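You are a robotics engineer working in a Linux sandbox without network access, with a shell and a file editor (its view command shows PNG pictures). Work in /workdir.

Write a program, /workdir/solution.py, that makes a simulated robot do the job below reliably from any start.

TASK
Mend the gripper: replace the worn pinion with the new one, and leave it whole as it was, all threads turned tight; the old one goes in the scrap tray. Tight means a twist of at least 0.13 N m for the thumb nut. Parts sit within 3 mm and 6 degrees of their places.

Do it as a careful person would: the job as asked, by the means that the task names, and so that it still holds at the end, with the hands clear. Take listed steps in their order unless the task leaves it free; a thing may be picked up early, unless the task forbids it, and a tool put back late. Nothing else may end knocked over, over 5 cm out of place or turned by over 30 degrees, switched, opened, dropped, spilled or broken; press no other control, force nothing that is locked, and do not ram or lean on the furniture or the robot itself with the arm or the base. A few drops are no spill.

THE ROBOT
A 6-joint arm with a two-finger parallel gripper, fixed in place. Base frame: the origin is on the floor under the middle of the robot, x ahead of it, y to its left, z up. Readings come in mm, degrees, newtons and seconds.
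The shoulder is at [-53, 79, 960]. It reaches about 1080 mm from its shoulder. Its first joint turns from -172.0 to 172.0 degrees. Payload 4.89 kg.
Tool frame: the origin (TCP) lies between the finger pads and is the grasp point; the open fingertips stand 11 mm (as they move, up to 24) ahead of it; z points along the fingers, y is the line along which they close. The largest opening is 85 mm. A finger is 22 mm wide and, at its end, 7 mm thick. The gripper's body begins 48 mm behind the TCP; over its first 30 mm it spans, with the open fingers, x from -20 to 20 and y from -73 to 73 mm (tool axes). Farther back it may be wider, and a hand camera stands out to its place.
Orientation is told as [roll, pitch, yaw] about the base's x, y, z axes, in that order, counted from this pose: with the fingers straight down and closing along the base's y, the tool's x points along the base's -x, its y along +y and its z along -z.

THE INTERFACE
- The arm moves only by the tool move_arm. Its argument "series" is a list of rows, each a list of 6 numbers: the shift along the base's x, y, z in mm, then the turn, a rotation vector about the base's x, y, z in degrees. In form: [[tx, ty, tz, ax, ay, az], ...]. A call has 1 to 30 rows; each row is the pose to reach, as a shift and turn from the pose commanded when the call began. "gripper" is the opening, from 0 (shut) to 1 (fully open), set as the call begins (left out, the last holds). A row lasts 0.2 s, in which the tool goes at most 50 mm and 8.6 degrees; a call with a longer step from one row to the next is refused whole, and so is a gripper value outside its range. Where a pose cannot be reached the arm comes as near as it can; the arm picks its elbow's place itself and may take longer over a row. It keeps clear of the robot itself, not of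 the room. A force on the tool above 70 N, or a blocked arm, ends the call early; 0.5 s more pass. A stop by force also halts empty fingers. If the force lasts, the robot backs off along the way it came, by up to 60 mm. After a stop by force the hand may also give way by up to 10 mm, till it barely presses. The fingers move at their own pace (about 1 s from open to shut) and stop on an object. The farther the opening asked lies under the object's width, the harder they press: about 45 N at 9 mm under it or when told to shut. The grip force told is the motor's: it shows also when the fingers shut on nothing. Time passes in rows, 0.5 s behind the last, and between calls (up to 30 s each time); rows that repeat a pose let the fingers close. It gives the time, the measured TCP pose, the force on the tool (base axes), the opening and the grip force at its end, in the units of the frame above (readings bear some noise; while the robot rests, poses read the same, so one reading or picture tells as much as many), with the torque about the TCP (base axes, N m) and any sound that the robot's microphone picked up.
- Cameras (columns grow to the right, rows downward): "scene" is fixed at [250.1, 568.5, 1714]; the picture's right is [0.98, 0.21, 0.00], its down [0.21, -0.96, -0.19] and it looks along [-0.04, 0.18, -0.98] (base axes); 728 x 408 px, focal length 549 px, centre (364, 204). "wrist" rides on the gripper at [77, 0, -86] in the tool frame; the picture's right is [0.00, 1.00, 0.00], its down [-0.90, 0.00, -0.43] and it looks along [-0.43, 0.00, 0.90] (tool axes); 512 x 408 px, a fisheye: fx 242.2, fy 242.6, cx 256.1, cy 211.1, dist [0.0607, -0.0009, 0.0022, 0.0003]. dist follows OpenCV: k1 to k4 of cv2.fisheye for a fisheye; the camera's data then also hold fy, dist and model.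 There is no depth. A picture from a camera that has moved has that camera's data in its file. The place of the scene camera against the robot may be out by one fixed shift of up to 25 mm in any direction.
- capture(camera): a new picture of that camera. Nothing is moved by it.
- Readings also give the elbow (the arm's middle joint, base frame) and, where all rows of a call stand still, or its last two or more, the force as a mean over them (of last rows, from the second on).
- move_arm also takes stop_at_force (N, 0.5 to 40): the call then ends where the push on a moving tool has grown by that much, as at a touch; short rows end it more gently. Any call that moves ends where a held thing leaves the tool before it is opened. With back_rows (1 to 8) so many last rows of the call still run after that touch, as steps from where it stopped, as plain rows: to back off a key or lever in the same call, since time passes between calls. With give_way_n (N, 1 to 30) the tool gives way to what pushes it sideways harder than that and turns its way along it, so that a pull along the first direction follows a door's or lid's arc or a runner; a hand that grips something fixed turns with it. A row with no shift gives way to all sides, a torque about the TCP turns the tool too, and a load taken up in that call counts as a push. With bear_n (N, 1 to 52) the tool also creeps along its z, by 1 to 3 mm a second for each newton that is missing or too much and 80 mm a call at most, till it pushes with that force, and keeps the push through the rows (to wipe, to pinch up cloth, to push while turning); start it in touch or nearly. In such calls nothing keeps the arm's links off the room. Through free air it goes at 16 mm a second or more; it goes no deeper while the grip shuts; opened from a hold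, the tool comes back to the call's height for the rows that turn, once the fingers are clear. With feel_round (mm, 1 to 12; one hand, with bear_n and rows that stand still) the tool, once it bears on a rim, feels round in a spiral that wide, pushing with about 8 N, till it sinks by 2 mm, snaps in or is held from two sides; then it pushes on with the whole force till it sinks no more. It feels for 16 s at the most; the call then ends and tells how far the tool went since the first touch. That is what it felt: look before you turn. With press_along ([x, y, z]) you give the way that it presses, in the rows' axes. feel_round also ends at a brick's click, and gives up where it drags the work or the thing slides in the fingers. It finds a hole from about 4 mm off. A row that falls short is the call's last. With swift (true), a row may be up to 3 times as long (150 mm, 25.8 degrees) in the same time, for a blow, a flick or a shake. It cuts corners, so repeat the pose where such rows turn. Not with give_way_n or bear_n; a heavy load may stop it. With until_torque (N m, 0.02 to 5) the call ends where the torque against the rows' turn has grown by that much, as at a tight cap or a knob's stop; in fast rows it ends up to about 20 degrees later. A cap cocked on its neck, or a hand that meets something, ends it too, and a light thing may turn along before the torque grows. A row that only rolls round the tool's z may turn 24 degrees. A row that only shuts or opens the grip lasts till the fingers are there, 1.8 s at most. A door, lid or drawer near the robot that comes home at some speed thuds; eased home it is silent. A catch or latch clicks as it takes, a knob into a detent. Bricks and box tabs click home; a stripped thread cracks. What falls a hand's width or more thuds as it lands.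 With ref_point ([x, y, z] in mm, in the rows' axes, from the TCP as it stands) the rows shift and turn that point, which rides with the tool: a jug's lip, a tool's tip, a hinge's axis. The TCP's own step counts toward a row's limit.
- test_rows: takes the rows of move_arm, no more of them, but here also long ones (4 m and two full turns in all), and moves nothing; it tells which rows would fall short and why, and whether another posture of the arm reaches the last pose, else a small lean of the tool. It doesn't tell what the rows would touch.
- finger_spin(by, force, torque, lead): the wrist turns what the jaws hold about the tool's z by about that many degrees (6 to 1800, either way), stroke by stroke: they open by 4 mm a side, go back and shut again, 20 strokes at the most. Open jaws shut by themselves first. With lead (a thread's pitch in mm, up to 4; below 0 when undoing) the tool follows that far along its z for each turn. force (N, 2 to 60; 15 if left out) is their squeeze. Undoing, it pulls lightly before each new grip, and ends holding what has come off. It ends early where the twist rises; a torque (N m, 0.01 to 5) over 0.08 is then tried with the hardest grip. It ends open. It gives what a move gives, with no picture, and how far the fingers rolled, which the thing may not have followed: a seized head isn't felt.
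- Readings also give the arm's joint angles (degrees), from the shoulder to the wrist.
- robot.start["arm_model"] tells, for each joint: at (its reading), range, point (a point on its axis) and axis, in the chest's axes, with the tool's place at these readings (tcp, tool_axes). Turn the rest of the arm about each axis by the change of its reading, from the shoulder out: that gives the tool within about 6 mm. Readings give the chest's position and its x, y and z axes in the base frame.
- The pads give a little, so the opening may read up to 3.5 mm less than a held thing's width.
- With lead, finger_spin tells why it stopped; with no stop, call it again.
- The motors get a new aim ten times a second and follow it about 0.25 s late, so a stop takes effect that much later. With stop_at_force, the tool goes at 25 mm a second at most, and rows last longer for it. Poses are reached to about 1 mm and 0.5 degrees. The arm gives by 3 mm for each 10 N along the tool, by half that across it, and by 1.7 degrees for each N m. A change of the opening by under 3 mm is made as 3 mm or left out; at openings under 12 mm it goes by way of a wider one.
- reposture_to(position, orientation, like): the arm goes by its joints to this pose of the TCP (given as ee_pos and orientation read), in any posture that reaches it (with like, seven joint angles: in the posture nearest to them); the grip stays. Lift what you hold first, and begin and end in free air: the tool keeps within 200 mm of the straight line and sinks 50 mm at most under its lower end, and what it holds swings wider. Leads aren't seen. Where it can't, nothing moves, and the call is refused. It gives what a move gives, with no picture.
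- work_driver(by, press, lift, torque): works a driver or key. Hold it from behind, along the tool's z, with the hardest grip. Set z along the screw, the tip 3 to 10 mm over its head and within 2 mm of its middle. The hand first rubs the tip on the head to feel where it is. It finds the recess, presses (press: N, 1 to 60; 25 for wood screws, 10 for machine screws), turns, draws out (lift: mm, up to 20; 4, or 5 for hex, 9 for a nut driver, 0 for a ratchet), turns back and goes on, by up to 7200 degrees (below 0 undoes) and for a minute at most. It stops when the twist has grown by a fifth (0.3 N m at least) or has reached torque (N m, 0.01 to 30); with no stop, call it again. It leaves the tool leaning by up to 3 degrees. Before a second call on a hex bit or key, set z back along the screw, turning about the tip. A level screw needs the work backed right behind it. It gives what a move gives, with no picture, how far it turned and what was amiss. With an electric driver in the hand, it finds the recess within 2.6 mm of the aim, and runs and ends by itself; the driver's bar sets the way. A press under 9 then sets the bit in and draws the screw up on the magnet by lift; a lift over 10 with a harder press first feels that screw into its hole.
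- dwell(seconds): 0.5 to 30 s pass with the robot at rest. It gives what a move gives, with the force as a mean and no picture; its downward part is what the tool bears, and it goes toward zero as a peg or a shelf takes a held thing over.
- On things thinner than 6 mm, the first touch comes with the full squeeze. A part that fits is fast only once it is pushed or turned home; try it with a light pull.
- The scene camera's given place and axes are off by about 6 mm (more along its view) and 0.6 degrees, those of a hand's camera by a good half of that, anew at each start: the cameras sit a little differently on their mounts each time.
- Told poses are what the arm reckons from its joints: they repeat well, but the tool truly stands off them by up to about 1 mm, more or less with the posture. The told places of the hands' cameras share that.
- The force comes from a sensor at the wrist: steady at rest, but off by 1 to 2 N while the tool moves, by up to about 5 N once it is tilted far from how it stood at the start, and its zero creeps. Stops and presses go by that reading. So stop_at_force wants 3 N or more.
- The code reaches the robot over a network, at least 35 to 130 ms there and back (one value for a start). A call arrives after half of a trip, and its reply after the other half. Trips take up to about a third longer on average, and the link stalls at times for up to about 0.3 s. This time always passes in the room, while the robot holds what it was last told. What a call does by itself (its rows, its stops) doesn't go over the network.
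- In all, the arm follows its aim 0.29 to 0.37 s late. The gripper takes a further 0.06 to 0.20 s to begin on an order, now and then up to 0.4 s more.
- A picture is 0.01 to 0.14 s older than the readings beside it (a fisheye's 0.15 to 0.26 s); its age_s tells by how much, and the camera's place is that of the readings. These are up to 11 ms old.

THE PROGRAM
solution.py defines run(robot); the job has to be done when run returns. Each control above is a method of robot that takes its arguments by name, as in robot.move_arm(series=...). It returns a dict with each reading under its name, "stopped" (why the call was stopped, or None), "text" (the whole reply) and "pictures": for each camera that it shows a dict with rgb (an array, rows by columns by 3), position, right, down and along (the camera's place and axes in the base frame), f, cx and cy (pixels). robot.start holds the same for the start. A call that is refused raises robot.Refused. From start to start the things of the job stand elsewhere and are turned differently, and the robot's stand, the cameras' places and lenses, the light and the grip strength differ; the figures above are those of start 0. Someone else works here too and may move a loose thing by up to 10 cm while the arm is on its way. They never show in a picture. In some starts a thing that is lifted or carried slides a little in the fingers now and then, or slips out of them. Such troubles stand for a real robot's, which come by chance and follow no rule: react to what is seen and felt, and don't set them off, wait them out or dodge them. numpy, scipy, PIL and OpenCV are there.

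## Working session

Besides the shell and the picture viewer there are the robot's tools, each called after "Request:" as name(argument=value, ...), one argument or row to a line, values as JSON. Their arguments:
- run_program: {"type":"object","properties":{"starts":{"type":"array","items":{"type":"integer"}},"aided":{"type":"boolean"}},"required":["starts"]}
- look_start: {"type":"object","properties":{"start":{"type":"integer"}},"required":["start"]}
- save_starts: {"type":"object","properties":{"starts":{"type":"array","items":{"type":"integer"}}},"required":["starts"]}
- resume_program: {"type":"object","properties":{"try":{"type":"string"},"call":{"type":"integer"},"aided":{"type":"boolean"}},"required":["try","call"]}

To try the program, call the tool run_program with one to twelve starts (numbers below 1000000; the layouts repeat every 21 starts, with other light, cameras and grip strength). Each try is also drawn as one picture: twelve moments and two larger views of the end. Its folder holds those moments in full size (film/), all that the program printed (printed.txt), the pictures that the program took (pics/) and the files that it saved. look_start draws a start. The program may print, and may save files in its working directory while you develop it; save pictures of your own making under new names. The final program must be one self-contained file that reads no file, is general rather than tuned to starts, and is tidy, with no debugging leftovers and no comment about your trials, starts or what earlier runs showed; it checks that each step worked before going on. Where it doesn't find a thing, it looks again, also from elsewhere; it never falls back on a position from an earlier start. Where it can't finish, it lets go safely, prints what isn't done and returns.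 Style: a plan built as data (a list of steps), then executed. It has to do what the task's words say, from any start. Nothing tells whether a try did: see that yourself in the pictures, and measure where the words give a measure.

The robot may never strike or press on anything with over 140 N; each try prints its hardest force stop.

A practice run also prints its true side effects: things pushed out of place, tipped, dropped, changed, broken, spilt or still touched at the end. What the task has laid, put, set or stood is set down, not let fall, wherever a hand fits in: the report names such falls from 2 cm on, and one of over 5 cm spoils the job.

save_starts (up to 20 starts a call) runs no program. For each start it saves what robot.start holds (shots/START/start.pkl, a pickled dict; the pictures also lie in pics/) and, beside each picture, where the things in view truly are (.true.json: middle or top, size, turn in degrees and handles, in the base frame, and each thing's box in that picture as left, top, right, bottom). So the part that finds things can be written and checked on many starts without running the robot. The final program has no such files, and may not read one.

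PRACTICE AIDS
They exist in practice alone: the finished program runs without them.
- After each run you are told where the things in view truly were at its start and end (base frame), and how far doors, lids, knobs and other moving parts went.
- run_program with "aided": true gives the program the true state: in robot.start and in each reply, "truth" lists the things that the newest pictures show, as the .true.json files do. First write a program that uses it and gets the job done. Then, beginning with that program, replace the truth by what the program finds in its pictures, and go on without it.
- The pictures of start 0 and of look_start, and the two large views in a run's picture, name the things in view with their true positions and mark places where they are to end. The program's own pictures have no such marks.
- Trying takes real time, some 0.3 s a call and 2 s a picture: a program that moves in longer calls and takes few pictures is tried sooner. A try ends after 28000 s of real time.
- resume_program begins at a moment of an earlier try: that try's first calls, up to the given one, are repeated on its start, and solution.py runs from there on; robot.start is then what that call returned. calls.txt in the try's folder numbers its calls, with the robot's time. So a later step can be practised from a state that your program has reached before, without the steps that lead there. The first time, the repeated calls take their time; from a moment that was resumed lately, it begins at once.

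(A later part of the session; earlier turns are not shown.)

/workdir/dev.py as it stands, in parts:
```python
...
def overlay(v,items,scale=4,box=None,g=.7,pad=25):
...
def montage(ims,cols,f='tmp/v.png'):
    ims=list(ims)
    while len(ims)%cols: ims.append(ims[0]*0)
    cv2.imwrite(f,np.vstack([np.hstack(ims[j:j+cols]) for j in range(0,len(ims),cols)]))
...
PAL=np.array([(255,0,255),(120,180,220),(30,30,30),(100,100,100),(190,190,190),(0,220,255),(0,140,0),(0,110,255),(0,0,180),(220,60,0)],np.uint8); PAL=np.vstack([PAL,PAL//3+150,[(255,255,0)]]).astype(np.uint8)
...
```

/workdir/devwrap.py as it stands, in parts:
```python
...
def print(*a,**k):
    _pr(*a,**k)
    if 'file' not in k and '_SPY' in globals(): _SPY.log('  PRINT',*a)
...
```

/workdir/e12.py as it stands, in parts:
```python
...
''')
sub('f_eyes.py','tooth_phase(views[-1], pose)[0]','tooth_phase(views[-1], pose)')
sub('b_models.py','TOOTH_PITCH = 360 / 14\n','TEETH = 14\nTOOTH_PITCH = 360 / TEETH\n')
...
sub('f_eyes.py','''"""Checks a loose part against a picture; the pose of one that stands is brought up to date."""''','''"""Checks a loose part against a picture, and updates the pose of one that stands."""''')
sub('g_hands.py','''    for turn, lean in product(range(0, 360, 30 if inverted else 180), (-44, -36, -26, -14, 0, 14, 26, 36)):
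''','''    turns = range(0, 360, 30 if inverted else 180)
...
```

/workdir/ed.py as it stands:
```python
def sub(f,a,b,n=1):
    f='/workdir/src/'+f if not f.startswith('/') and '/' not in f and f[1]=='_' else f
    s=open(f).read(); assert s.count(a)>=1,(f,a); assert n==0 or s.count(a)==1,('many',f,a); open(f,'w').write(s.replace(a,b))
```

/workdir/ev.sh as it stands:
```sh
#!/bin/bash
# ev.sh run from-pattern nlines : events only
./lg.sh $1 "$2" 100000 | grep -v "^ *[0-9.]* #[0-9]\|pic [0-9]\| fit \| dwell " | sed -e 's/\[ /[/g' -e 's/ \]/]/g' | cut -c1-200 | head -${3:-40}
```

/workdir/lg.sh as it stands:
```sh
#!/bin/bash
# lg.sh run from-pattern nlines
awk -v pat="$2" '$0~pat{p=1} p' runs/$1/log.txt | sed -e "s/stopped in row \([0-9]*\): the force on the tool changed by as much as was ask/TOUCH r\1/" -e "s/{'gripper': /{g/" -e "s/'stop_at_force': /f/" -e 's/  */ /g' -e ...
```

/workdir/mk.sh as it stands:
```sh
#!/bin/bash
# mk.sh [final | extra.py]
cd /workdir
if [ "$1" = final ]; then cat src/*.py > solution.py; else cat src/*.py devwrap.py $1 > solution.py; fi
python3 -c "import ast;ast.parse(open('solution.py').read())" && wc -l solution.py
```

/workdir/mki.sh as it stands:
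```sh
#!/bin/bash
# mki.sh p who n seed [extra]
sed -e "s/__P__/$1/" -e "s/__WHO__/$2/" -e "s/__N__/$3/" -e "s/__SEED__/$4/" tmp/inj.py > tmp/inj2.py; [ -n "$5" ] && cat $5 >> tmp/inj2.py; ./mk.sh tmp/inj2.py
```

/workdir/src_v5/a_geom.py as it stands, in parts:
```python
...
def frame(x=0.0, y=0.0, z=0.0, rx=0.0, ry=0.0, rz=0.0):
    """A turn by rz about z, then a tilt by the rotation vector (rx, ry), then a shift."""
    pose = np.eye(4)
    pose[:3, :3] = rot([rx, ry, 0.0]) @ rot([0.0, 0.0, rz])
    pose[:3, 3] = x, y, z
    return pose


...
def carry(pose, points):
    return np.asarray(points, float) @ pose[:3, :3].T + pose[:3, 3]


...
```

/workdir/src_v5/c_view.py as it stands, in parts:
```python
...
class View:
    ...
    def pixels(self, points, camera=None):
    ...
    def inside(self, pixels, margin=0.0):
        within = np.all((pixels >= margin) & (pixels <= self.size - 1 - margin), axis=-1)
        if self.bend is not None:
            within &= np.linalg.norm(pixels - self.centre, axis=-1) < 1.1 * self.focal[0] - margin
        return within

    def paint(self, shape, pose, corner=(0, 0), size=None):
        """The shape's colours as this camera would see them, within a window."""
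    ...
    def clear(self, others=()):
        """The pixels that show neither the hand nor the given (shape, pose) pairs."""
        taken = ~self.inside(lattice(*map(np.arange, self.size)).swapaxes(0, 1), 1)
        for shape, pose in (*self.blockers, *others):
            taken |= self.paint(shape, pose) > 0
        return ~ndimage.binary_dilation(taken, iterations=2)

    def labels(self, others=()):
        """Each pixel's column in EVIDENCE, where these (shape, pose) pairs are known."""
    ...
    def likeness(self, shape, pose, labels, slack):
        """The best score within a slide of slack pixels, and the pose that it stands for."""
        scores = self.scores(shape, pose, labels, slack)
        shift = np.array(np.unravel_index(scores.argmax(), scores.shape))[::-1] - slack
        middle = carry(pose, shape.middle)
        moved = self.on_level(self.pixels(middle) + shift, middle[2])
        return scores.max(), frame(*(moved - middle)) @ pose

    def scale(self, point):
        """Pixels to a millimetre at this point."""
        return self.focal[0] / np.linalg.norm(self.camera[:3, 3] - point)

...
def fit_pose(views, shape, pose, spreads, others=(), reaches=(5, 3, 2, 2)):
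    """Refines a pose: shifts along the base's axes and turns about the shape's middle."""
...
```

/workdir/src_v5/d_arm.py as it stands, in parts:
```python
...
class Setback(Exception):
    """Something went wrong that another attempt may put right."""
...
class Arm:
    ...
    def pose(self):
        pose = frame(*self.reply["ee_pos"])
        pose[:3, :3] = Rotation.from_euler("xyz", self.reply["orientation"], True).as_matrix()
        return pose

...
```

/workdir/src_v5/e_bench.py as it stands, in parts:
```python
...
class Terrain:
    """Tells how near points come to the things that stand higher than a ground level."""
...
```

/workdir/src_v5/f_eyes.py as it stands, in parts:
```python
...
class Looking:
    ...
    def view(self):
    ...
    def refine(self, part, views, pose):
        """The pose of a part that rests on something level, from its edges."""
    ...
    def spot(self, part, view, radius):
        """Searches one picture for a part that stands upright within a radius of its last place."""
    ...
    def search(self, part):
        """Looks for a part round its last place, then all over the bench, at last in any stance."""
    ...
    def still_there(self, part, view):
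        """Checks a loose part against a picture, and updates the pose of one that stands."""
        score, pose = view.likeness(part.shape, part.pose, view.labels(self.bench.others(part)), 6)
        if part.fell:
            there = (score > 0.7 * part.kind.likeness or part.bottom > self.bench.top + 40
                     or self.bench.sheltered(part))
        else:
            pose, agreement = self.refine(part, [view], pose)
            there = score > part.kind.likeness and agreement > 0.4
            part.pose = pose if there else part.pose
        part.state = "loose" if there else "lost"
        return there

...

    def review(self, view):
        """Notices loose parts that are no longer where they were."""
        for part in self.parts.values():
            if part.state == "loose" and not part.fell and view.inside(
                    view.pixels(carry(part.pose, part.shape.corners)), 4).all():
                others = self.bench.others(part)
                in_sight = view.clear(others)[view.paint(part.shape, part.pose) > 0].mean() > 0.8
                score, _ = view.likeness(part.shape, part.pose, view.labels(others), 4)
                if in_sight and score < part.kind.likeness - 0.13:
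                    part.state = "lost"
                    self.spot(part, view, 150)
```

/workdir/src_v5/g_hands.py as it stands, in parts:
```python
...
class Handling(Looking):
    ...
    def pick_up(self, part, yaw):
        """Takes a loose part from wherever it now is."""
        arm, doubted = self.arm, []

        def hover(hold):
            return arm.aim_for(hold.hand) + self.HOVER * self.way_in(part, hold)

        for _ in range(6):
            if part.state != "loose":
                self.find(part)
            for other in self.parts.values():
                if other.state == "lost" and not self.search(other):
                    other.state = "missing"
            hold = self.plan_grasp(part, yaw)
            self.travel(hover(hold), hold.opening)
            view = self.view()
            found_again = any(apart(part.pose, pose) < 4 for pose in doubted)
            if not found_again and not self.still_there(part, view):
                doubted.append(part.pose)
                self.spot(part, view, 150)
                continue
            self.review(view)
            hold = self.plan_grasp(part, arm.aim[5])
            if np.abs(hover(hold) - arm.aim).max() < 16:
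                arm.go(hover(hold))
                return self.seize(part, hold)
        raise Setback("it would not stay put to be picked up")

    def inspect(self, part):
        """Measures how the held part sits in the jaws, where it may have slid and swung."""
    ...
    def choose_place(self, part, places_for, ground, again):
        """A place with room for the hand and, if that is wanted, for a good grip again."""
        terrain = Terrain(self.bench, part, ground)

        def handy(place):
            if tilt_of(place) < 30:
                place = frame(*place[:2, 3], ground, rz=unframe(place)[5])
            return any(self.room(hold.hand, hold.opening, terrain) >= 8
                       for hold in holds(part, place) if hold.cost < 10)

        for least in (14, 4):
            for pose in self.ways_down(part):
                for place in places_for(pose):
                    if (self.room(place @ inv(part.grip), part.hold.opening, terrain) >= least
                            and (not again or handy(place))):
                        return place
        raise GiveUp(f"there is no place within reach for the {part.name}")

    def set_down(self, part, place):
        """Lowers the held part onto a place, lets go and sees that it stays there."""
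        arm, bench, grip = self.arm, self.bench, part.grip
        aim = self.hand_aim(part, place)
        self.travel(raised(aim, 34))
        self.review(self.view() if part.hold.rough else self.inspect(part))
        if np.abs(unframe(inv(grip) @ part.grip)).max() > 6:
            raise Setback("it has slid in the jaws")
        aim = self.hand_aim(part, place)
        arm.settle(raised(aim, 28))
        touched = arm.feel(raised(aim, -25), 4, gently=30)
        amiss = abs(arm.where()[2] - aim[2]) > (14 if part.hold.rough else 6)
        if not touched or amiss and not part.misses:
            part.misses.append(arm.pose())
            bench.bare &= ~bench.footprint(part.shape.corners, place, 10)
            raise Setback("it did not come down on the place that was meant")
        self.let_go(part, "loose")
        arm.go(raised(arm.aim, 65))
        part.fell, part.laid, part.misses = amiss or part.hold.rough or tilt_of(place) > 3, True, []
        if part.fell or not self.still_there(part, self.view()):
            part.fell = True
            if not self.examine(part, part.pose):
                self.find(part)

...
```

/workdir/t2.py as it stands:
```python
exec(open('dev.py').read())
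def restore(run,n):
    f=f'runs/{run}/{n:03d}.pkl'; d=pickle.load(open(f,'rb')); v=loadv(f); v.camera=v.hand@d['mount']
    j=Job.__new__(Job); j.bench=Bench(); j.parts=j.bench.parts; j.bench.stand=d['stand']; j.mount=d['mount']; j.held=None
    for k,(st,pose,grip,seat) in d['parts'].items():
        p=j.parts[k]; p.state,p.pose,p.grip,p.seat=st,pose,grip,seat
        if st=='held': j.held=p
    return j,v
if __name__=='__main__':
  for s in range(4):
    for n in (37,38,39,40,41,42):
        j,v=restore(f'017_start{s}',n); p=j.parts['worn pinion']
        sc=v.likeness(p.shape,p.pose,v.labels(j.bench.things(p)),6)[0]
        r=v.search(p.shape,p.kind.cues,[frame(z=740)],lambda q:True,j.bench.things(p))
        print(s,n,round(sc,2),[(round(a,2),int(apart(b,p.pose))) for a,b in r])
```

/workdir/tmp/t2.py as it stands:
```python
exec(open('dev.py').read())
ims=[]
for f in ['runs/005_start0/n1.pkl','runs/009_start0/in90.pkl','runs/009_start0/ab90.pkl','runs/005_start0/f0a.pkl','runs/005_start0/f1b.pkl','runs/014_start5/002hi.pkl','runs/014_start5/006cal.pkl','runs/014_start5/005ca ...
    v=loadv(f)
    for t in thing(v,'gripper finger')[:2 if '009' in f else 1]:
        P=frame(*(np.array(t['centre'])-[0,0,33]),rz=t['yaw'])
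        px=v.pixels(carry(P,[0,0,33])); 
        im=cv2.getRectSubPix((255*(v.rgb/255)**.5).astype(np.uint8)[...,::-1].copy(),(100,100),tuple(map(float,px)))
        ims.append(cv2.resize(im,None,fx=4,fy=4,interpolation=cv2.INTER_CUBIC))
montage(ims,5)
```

```bash
cd /workdir; grep -h "PRINT" runs/0{24,25,26,32}_*/log.txt | sed -e 's/.*PRINT //' -e 's/^[a-z_]* [a-z]* *[a-z]*: //' | grep -v "^clock" | cut -c1-70 | sort | uniq -c | sort -rn; for f in runs/0{24,25,26,32}_*/log.txt; do grep -B2 "PRINT.*did not come" $f | grep "#" | tail -2 | sed -e "s/stopped in row \([0-9]*\).*/TOUCH r\1/" | cut -c1-150 | sed "s|^|$f|"; done; grep -h "touch_top" runs/0{24,25,26,32}_*/log.txt | awk '{printf "%.1f ", $4}' | fold -w 200
```

```text
    106 it slipped out of the jaws; trying again
     40 The gripper is mended, and the worn pinion lies in the scrap tray.
     16 there is no reaching over the place to be looked at; trying again
      8 the jaws shut to 0 mm, not to about 21 mm; trying again
      8 the arm was stopped on its way; trying again
      8 it would not stay put to be picked up; trying again
      7 it could not be gripped upright; trying again
      5 its thread did not catch; trying again
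      5 it has slid in the jaws; trying again
      3 it has caught its thread; trying again
      2 it did not come down on the place that was meant; trying again
      2 Stopped: there were too many setbacks. Not done: remove left finger; r
      2 Stopped: there were too many setbacks. Not done: click_on left finger;
      1 the jaws shut to 0 mm, not to about 26 mm; trying again
      1 the jaws shut to 0 mm, not to about 16 mm; trying again
      1 Stopped: there were too many setbacks. Not done: put_in new pinion; pu
      1 Stopped: there is no way to grip the worn pinion. Not done: scrap worn
      1 Stopped: the left finger was not found. Not done: remove left finger; 
      1 Stopped: the cover was not found. Not done: remove cover; scrap worn p
runs/026_start59/log.txt 253.6       #135 n1 {} [593.7, 622.9, 793.3] [-0.1, 0.2, -166.8] F [-0.1, -0.4, -0.9] Mz -0.02 w 20.5 
runs/026_start59/log.txt 254.9       #136 n30 {'stop_at_force': 4} [593.8, 623.0, 789.0] [-0.1, 0.3, -166.8] F [-0.3, -0.4, 0.3] Mz -0.02 w 20.5 TOUCH r3
runs/032_start122/log.txt 221.9       #126 n1 {} [594.6, 622.0, 794.8] [0.0, -0.3, -167.6] F [0.5, -0.2, -0.3] Mz 0.01 w 20.3 
runs/032_start122/log.txt 223.1       #127 n30 {'stop_at_force': 4} [594.8, 621.9, 789.7] [0.0, -0.3, -167.6] F [-0.3, -0.2, 0.6] Mz 0.01 w 20.3 TOUCH r3
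1.6 1.8 0.1 -0.1 -2.8 -0.1 -0.1 -0.1 5.1 -0.2 -0.2 4.2 -0.2 -0.2 6.9 0.0 0.1 3.0 3.2 1.3 -0.0 0.1 0.9 -0.1 -0.1 -2.3 -0.1 0.0 -2.2 -0.1 -0.4 -1.4 0.2 0.1 4.0 -0.1 -0.2 5.3 0.0 0.0 5.4 0.0 -0.1 5.0 -0.
1 -0.1 -5.0 -0.1 -0.3 5.5 0.2 0.2 2.9 -0.1 -0.3 2.7 -0.2 -0.1 2.7 -0.1 0.0 0.2 0.1 -0.1 1.0 -0.2 -0.4 2.5 0.5 -0.0 -0.1 5.1 0.6 0.0 0.2 5.9 -0.1 -0.2 6.2 0.0 0.0 0.7 0.1 0.0 -2.0 -0.2 -0.3 -2.1 0.0 -0
.3 7.6 -0.0 -0.1 -5.3 -0.1 -0.1 4.9 -0.1 0.0 -4.9 0.3 0.2 0.6 -0.2 0.0 -4.6 -0.2 -0.2 -1.6 0.0 0.2 1.4 0.0 0.0 2.5 0.0 -0.1 2.2 -0.1 0.0 3.7 -0.0 0.1 -1.0 -0.1 -0.1 -1.1 0.1 -0.1 -2.8 -0.1 -0.1 
```

```bash
cd /workdir; ./ev.sh 032_start122 "STEP" 200 | grep -i "STEP\|pinion" | head -30; echo; ./ev.sh 026_start59 "STEP" 200 | grep -i "STEP\|pinion" | head -14;  echo; ./ev.sh 032_start111 "STEP" 200 | grep -i "STEP\|pinion" | head -14; grep -c "spot False" runs/0{25,32}_*/log.txt | tr '\n' ' '
```

```text
 0.0 == STEP ('survey',)
 47.5 > spot True new pinion loose [585.19 632.14 740.22 0. 0. 10.78] 
 47.5 == STEP ('remove' 'left finger')
 72.0 > spot False new pinion lost [585.19 632.14 740.22 0. 0. 10.78] 
 80.5 == STEP ('remove' 'right finger')
 109.6 == STEP ('unscrew' 'left nut')
 237.1 == STEP ('unscrew' 'right nut')
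 351.2 == STEP ('remove' 'cover')
 384.8 == STEP ('scrap' 'worn pinion')
 402.3 > in_seat True worn pinion mounted [728.28 501.85 815.17 0. 0. -44.92] 
 414.1 > seize worn pinion held [0.95 -0.02 -36.21 0. 0.03 0.] 
 420.6 > inspect worn pinion held [0.96 -0. -36.31 0. 0.01 0.] 
 426.8 > let_go worn pinion loose [676.18 371.82 743.99 0.01 0.01 -44.8] 
 429.0 > still_there True worn pinion loose [675.85 371.87 743.99 0.01 0.01 -43.06] 
 436.3 > still_there True worn pinion loose [675.57 372.17 743.99 0.01 0.01 -44.81] 
 436.3 == STEP ('put_in' 'new pinion')
 440.2 > spot True new pinion loose [585.84 632.18 740.22 0. 0. 10.64] 
 440.2 > find new pinion loose [585.84 632.18 740.22 0. 0. 10.64] 
 444.1 > still_there True new pinion loose [585.9 631.94 740.22 0. 0. 10.17] 
 453.4 > seize new pinion held [-0.17 0.01 -36.19 0. 0.01 51.43] 
 457.0 > inspect new pinion held [-0.13 0.04 -36.12 0. -0.1 51.43] 
 465.0 > insert 0.007040343302151086 new pinion held [-0.13 0.04 -36.12 0. -0.1 51.43] 
 466.3 > let_go new pinion mounted [728.68 501.87 815.18 0. -0.14 6.33] 
 475.0 > touch_top -0.05000000000006821 new pinion mounted [728.68 501.87 815.18 0. -0.14 6.33] 
 475.0 == STEP ('put_in' 'cover')
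 522.3 == STEP ('screw_on' 'left nut')
 658.6 == STEP ('screw_on' 'right nut')
 785.9 == STEP ('click_on' 'left finger')
 819.1 == STEP ('click_on' 'right finger')
 856.5 == STEP ('scrap' 'worn pinion')

 0.0 == STEP ('survey',)
 46.6 > spot True new pinion loose [584.93 631.87 739.52 0. 0. 10.23] err [-0.07 -0.13 0.02] dyaw -0.1 true [585. 632. 751.] y36.0 t0 est t0
 46.6 == STEP ('remove' 'left finger')
 70.8 > spot False new pinion lost [584.93 631.87 739.52 0. 0. 10.23] err [-0.07 -0.13 0.02] dyaw -0.1 true [585. 632. 751.] y36.0 t0 est t0
 79.8 == STEP ('remove' 'right finger')
 132.6 == STEP ('unscrew' 'left nut')
 267.9 == STEP ('unscrew' 'right nut')
 389.6 == STEP ('remove' 'cover')
 444.1 == STEP ('scrap' 'worn pinion')
 469.6 > in_seat True worn pinion mounted [727.83 501.66 814.47 0. 0. -45.02] err [-0.17 -0.34 -0.03] dyaw -0.0 true [728. 502. 826.] y-45.0 t0 est t0
 482.2 > seize worn pinion held [0.47 0.03 -36.11 0. 0. 0.] err [0.1 -0.87 -0.21] dyaw 0.2 true [728. 502. 856.] y-45.0 t0 est t0
 484.9 ## INJECTED DROP worn pinion [727.9 501.6 917.5] [-0. -0. 103.]
 487.4 PRINT scrap worn pinion: it slipped out of the jaws; trying again
 508.9 > in_seat True worn pinion lost [728.12 501.65 814.47 0. 0. -45.02] err [0.12 -0.35 -0.03] dyaw -1.0 true [728. 502. 826.] y-44.0 t0 est t0

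 0.0 == STEP ('survey',)
 49.0 > spot True new pinion loose [373.22 631.82 740.82 0. 0. 3.31] 
 49.0 == STEP ('remove' 'left finger')
 84.0 == STEP ('remove' 'right finger')
 106.2 > spot False new pinion lost [373.22 631.82 740.82 0. 0. 3.31] 
 115.1 == STEP ('unscrew' 'left nut')
 239.3 == STEP ('unscrew' 'right nut')
 359.1 == STEP ('remove' 'cover')
 392.0 == STEP ('scrap' 'worn pinion')
 411.0 > in_seat True worn pinion mounted [259.69 720.53 815.77 0. 0. 0.03] 
 423.5 > seize worn pinion held [0.68 -0.05 -36.21 0. 0.05 -0.] 
 431.2 > inspect worn pinion held [0.68 -0.06 -36.23 0. 0.08 -0.] 
 437.2 > let_go worn pinion loose [510.78 610.98 744.57 -0.1 0.08 0.1] 
 439.5 > still_there True worn pinion loose [510.36 610.76 744.57 -0.1 0.08 1.7] 
runs/025_start42/log.txt:0 runs/025_start43/log.txt:0 runs/025_start44/log.txt:3 runs/025_start45/log.txt:0 runs/025_start46/log.txt:0 runs/025_start47/log.txt:0 runs/025_start48/log.txt:0 runs/025_start49/log.txt:0 runs/025_start50/log.txt:0 runs/025_start51/log.txt:0 runs/025_start52/log.txt:0 runs/025_start53/log.txt:0 runs/032_start111/log.txt:1 runs/032_start116/log.txt:0 runs/032_start117/log.txt:0 runs/032_start118/log.txt:0 runs/032_start119/log.txt:1 runs/032_start120/log.txt:0 runs/032_start121/log.txt:0 runs/032_start122/log.txt:1 runs/032_start123/log.txt:0 runs/032_start124/log.txt:0 runs/032_start125/log.txt:0 runs/032_start126/log.txt:1 
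```

```bash
cd /workdir; for r in 032_start111 032_start119 032_start122 032_start126 025_start44; do echo $r; grep -B4 "spot False" runs/$r/log.txt | grep "pic \|spot False" | cut -c1-150; done; cat t12.py; ./ev.sh 032_start119 "STEP" 200 | grep "right nut" | head; ./ev.sh 032_start126 "STEP" 200 | grep "spot" | head
```

```text
032_start111
 106.2     pic 015
 106.2   > spot False new pinion lost [373.22 631.82 740.82   0.     0.     3.31] 
032_start119
 434.3     pic 033
 434.3   > spot False right nut lost [ 431.39  473.53  740.5     0.01   -0.1  -176.6 ] 
032_start122
  72.0     pic 011
  72.0   > spot False new pinion lost [585.19 632.14 740.22   0.     0.    10.78] 
032_start126
 401.3     pic 032
 405.5     pic 033
 405.5   > spot False new pinion lost [140.77 608.62 740.12   0.     0.     0.27] 
025_start44
  47.2   > spot False new pinion lost [310.13 770.03 815.07   0.     0.     0.03] err [ 64.13 -79.97  75.57] dyaw 11.6 true [246. 850. 751.] y117.0 t0
  47.2   > spot False new pinion lost [310.13 770.03 815.07   0.     0.     0.03] err [ 64.13 -79.97  75.57] dyaw 11.6 true [246. 850. 751.] y117.0 t0
  47.2   > spot False new pinion lost [310.13 770.03 815.07   0.     0.     0.03] err [ 64.13 -79.97  75.57] dyaw 11.6 true [246. 850. 751.] y117.0 t0
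exec(open('t11.py').read().rsplit('if __name__',1)[0])
ims=[]
for a in sys.argv[2:]:
    r,n,name=a.split(':'); n=int(n); ims+=one((r.replace('_','_start'),[n,n+1,n+2],name.replace('-',' '),'?'),int(sys.argv[1]))
montage(ims,6)
 244.1 == STEP ('unscrew' 'right nut')
 254.8 > in_seat True right nut mounted [677.27 411.8 842.97 0. 0. -45.03] 
 359.5 > inspect right nut held [0.54 -0.05 -26.2 0. 0.1 0.] 
 365.9 > let_go right nut loose [431.16 473.62 740.5 0.01 -0.1 -176.6] 
 368.3 > still_there True right nut loose [431.39 473.53 740.5 0.01 -0.1 -176.6] 
 434.3 > spot False right nut lost [431.39 473.53 740.5 0.01 -0.1 -176.6] 
 518.0 > spot True right nut loose [431.09 474.08 740.02 0. 0. 0.] 
 746.9 == STEP ('screw_on' 'right nut')
 750.9 > still_there True right nut loose [431.41 473.78 740.02 0. 0. 0.] 
 760.6 > seize right nut held [0.5 0.01 -25.97 0. 0.08 -165.] 
 48.2 > spot True tray loose [353.93 766.7 740.07 0. 0. 96.1] 
 48.2 > spot True new pinion loose [140.77 608.62 740.12 0. 0. 0.27] 
 405.5 > spot False new pinion lost [140.77 608.62 740.12 0. 0. 0.27] 
 448.8 > spot True new pinion loose [141.04 609.05 740.12 0. 0. 0.48] 
```

```bash
cd /workdir; cat > t18.py <<'E'
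exec(open('t2.py').read().split("if __name__")[0])
ims=[]
for r,n,name in (('032_start111',15,'new pinion'),('032_start119',33,'right nut'),('032_start122',11,'new pinion'),('032_start126',33,'new pinion')):
    j,v=restore(r,n); p=j.parts[name]
    if j.held: v.blockers.append((j.held.shape,v.hand@j.held.grip))
    others=j.bench.others(p); L=v.labels(others)
    px=v.pixels(carry(p.pose,p.shape.middle))
    print(r,px,v.scale(p.pose[:3,3]),[round(float(v.likeness(p.shape,p.pose,L,s)[0]),2) for s in (4,8,14)],v.clear(others)[v.paint(p.shape,p.pose)>0].mean())
    a=overlay(v,[(p.shape,p.pose)],4,(100,100))
    b=cv2.resize(cv2.getRectSubPix(PAL[L],(100,100),tuple(float(x) for x in px.round())),None,fx=4,fy=4,interpolation=cv2.INTER_NEAREST)
    ims+=[a,b]
montage(ims,4)
E
python3 t18.py
```

```text
032_start111 [ 26.26 144.37] 1.0482236314094697 [0.23, 0.27, 0.3] 1.0
032_start119 [344.75 263.17] 0.643385368413912 [0.16, 0.16, 0.16] 0.9911894273127754
032_start122 [365.27 265.47] 1.1744098675020824 [0.14, 0.15, 0.22] 1.0
032_start126 [102.41 117.68] 0.8262891758292845 [0.35, 0.35, 0.35] 1.0
```

View /workdir/tmp/v.png

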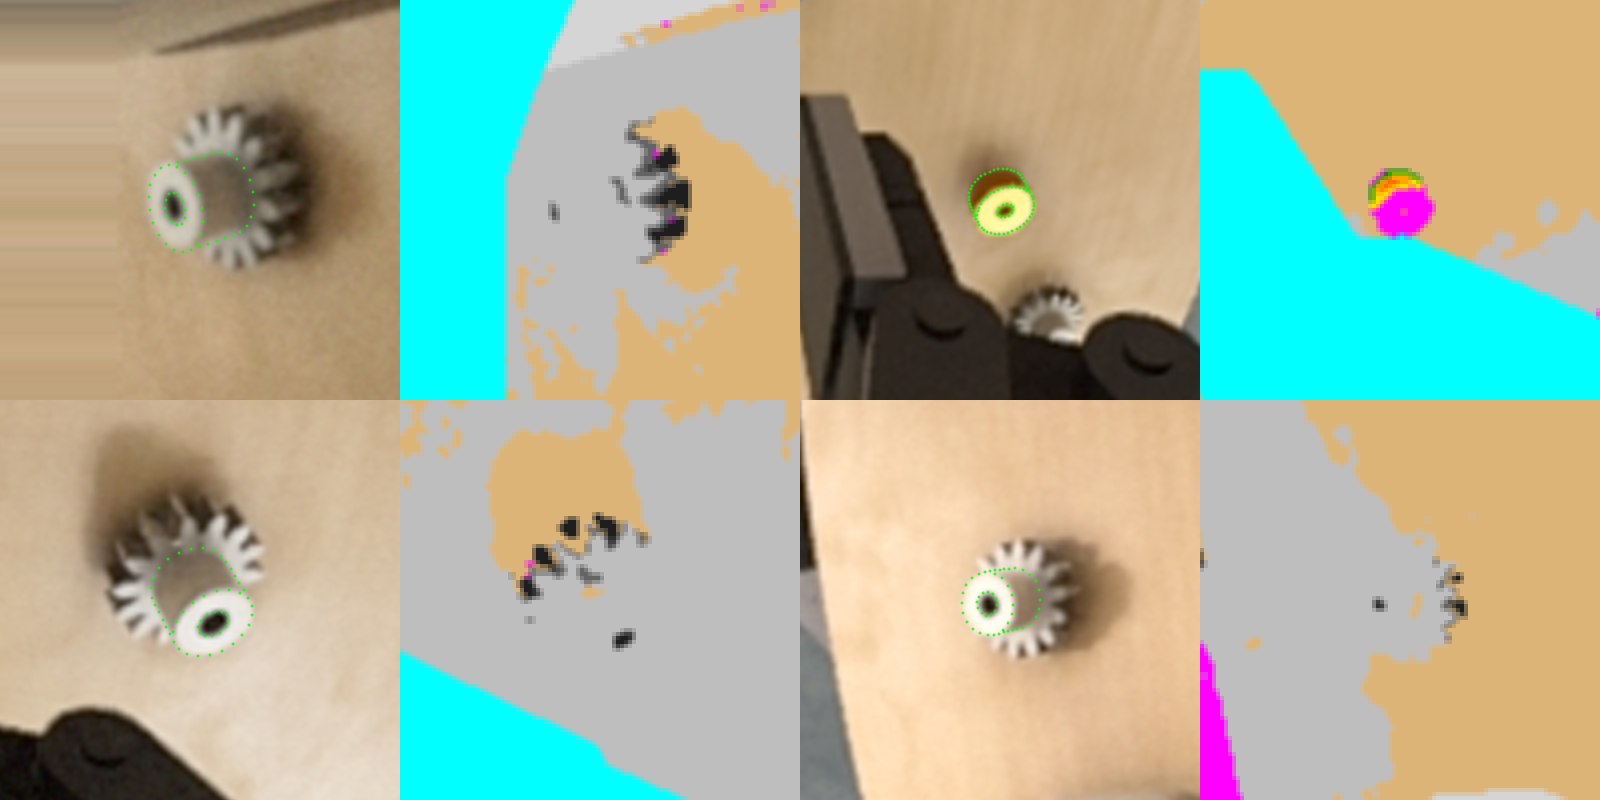

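```bash
cd /workdir; cat > t19.py <<'E'
exec(open('t2.py').read().split("if __name__")[0])
import multiprocessing as mp
def work(r):
    out=[]; rng=np.random.default_rng(0)
    for f in sorted(glob.glob(f'runs/{r}/*.pkl'))[8::2]:
        n=int(f[-7:-4]); j,v=restore(r,n)
        if j.held: v.blockers.append((j.held.shape,v.hand@j.held.grip))
        for p in j.parts.values():
            if p.state!='loose' or not p.upright: continue
            others=j.bench.others(p); L=None
            for fake in (0,1):
                a=rng.uniform(0,6.3); pose=frame(*(fake*(75 if p.name not in('cover','tray') else 100)*np.array([np.cos(a),np.sin(a)])))@p.pose
                if not v.inside(v.pixels(carry(pose,p.shape.corners)),4).all(): continue
                if L is None: L=v.labels(others); C=v.clear(others)
                if C[v.paint(p.shape,pose)>0].mean()<=.8: continue
                sc=v.likeness(p.shape,pose,L,4)[0]
                ag=fit_pose([v],p.shape,pose,(3,3,0,0,0,0),others,(4,3,2,2))[1]
                out.append((p.name.split()[-1] if 'pinion' not in p.name else p.name,fake,float(sc),float(ag),float(v.scale(pose[:3,3])),r,n))
    return out
if __name__=='__main__':
    with mp.Pool(2) as P: res=sum(P.map(work,[d[5:] for d in sorted(glob.glob('runs/032_*'))]),[])
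    pickle.dump(res,open('tmp/res19.pkl','wb'))
    for name in sorted({r[0] for r in res}):
        for fake in (0,1):
            A=np.array([r[2:4] for r in res if r[0]==name and r[1]==fake])
            if len(A): print(name,fake,len(A),'score',np.percentile(A[:,0],[0,5,50,95,100]),'agree',np.percentile(A[:,1],[0,5,50,95,100]))
    print([r for r in res if not r[1] and r[2]<.4])
E
time python3 t19.py
```

```text
cover 0 29 score [0.51 0.53 0.77 0.91 0.93] agree [0.8  0.83 0.95 0.97 0.98]
cover 1 21 score [-0.17 -0.16  0.07  0.33  0.34] agree [0.11 0.15 0.33 0.44 0.45]
finger 0 129 score [0.57 0.68 0.77 0.86 0.91] agree [0.66 0.81 0.94 0.99 1.  ]
finger 1 140 score [-0.05 -0.02  0.    0.01  0.16] agree [0.   0.02 0.14 0.3  0.37]
new pinion 0 87 score [0.14 0.39 0.68 0.79 0.8 ] agree [0.69 0.75 0.88 0.96 1.  ]
new pinion 1 72 score [-0.01  0.    0.    0.07  0.12] agree [0.04 0.09 0.27 0.41 0.49]
nut 0 111 score [0.16 0.53 0.71 0.78 0.81] agree [0.67 0.79 0.94 0.99 1.  ]
nut 1 84 score [0.   0.   0.   0.   0.07] agree [0.   0.03 0.27 0.45 0.51]
tray 0 78 score [0.72 0.83 0.93 0.97 0.98] agree [0.36 0.42 0.5  0.7  0.84]
tray 1 55 score [-0.18 -0.16 -0.03  0.09  0.13] agree [0.03 0.09 0.29 0.45 0.52]
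worn pinion 1 22 score [-0.   -0.    0.    0.13  0.19] agree [0.16 0.18 0.35 0.52 0.57]
[('new pinion', 0, 0.22740127705037594, 0.8269230769230769, 1.0482236314094697, '032_start111', 15), ('nut', 0, 0.2977496385574341, 0.9625, 0.9991623960167466, '032_start118', 35), ('nut', 0, 0.16250959038734436, 0.9583333333333334, 0.643385368413912, '032_start119', 33), ('new pinion', 0, 0.14399936143308878, 0.8846153846153846, 1.1744098675020824, '032_start122', 11), ('new pinion', 0, 0.35331493616104126, 0.8823529411764706, 0.736858382876877, '032_start126', 13), ('new pinion', 0, 0.3741343761794269, 0.9230769230769231, 0.7651251558797407, '032_start126', 17), ('new pinion', 0, 0.34973536990582943, 0.9230769230769231, 0.8262891758292845, '032_start126', 33)]
real	0m54.939s
user	1m44.563s
sys	0m2.303s
```

```bash
cd /workdir; cat > e13.py <<'E'
from ed import sub
sub('f_eyes.py','''            there = score > part.kind.likeness and agreement > 0.4
''','''            there = agreement > (0.4 if score > part.kind.likeness else 0.75)
''')
s=open('src/f_eyes.py').read()
s=s[:s.index('    def review(self, view):')]+'''    def review(self, view):
        """Notices loose parts that are no longer where they were. Tells whether there were any."""
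        moved = False
        for part in self.parts.values():
            if part.state == "loose" and not part.fell and view.inside(
                    view.pixels(carry(part.pose, part.shape.corners)), 4).all():
                others = self.bench.others(part)
                in_sight = view.clear(others)[view.paint(part.shape, part.pose) > 0].mean() > 0.8
                score, _ = view.likeness(part.shape, part.pose, view.labels(others), 4)
                if (in_sight and score < part.kind.likeness - 0.13
                        and self.refine(part, [view], part.pose)[1] < 0.62):
                    moved, part.state = True, "lost"
                    self.spot(part, view, 150)
        return moved

    def find_strays(self):
        """Looks for every part that has left its place, so that the hand can keep clear of it."""
        for part in self.parts.values():
            if part.state == "lost" and not self.search(part):
                part.state = "missing"
'''
open('src/f_eyes.py','w').write(s)
sub('g_hands.py','''            for other in self.parts.values():
                if other.state == "lost" and not self.search(other):
                    other.state = "missing"
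''','''            self.find_strays()
''')
sub('g_hands.py','''        self.review(self.view() if part.hold.rough else self.inspect(part))
''','''        if self.review(self.view() if part.hold.rough else self.inspect(part)):
            raise Setback("something on the bench has been moved")
''')
sub('g_hands.py','''        terrain = Terrain(self.bench, part, ground)

        def handy''','''        self.find_strays()
        terrain = Terrain(self.bench, part, ground)

        def handy''')
E
python3 e13.py; grep -n "def ways_down" -A14 src/g_hands.py | head -5; grep -n "def choose_place" -A8 src/g_hands.py
```

```text
207:    def ways_down(self, part):
208-        """Turns in which the held part can be set down: upright, else lying, else as it lay."""
209-        x, y, z = part.grip[:3, 2]
210-        upright = np.degrees(np.arctan2(-x, z))
211-        side = np.copysign(1, upright)
219:    def choose_place(self, part, places_for, ground, again):
220-        """A place with room for the hand and, if that is wanted, for a good grip again."""
221-        self.find_strays()
222-        terrain = Terrain(self.bench, part, ground)
223-
224-        def handy(place):
225-            if tilt_of(place) < 30:
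226-                place = frame(*place[:2, 3], ground, rz=unframe(place)[5])
227-            return any(self.room(hold.hand, hold.opening, terrain) >= 8
```

```bash
cd /workdir; ./mki.sh 0.45 finger,nut,pinion,cover 1 e
```

```text
2057 solution.py
```

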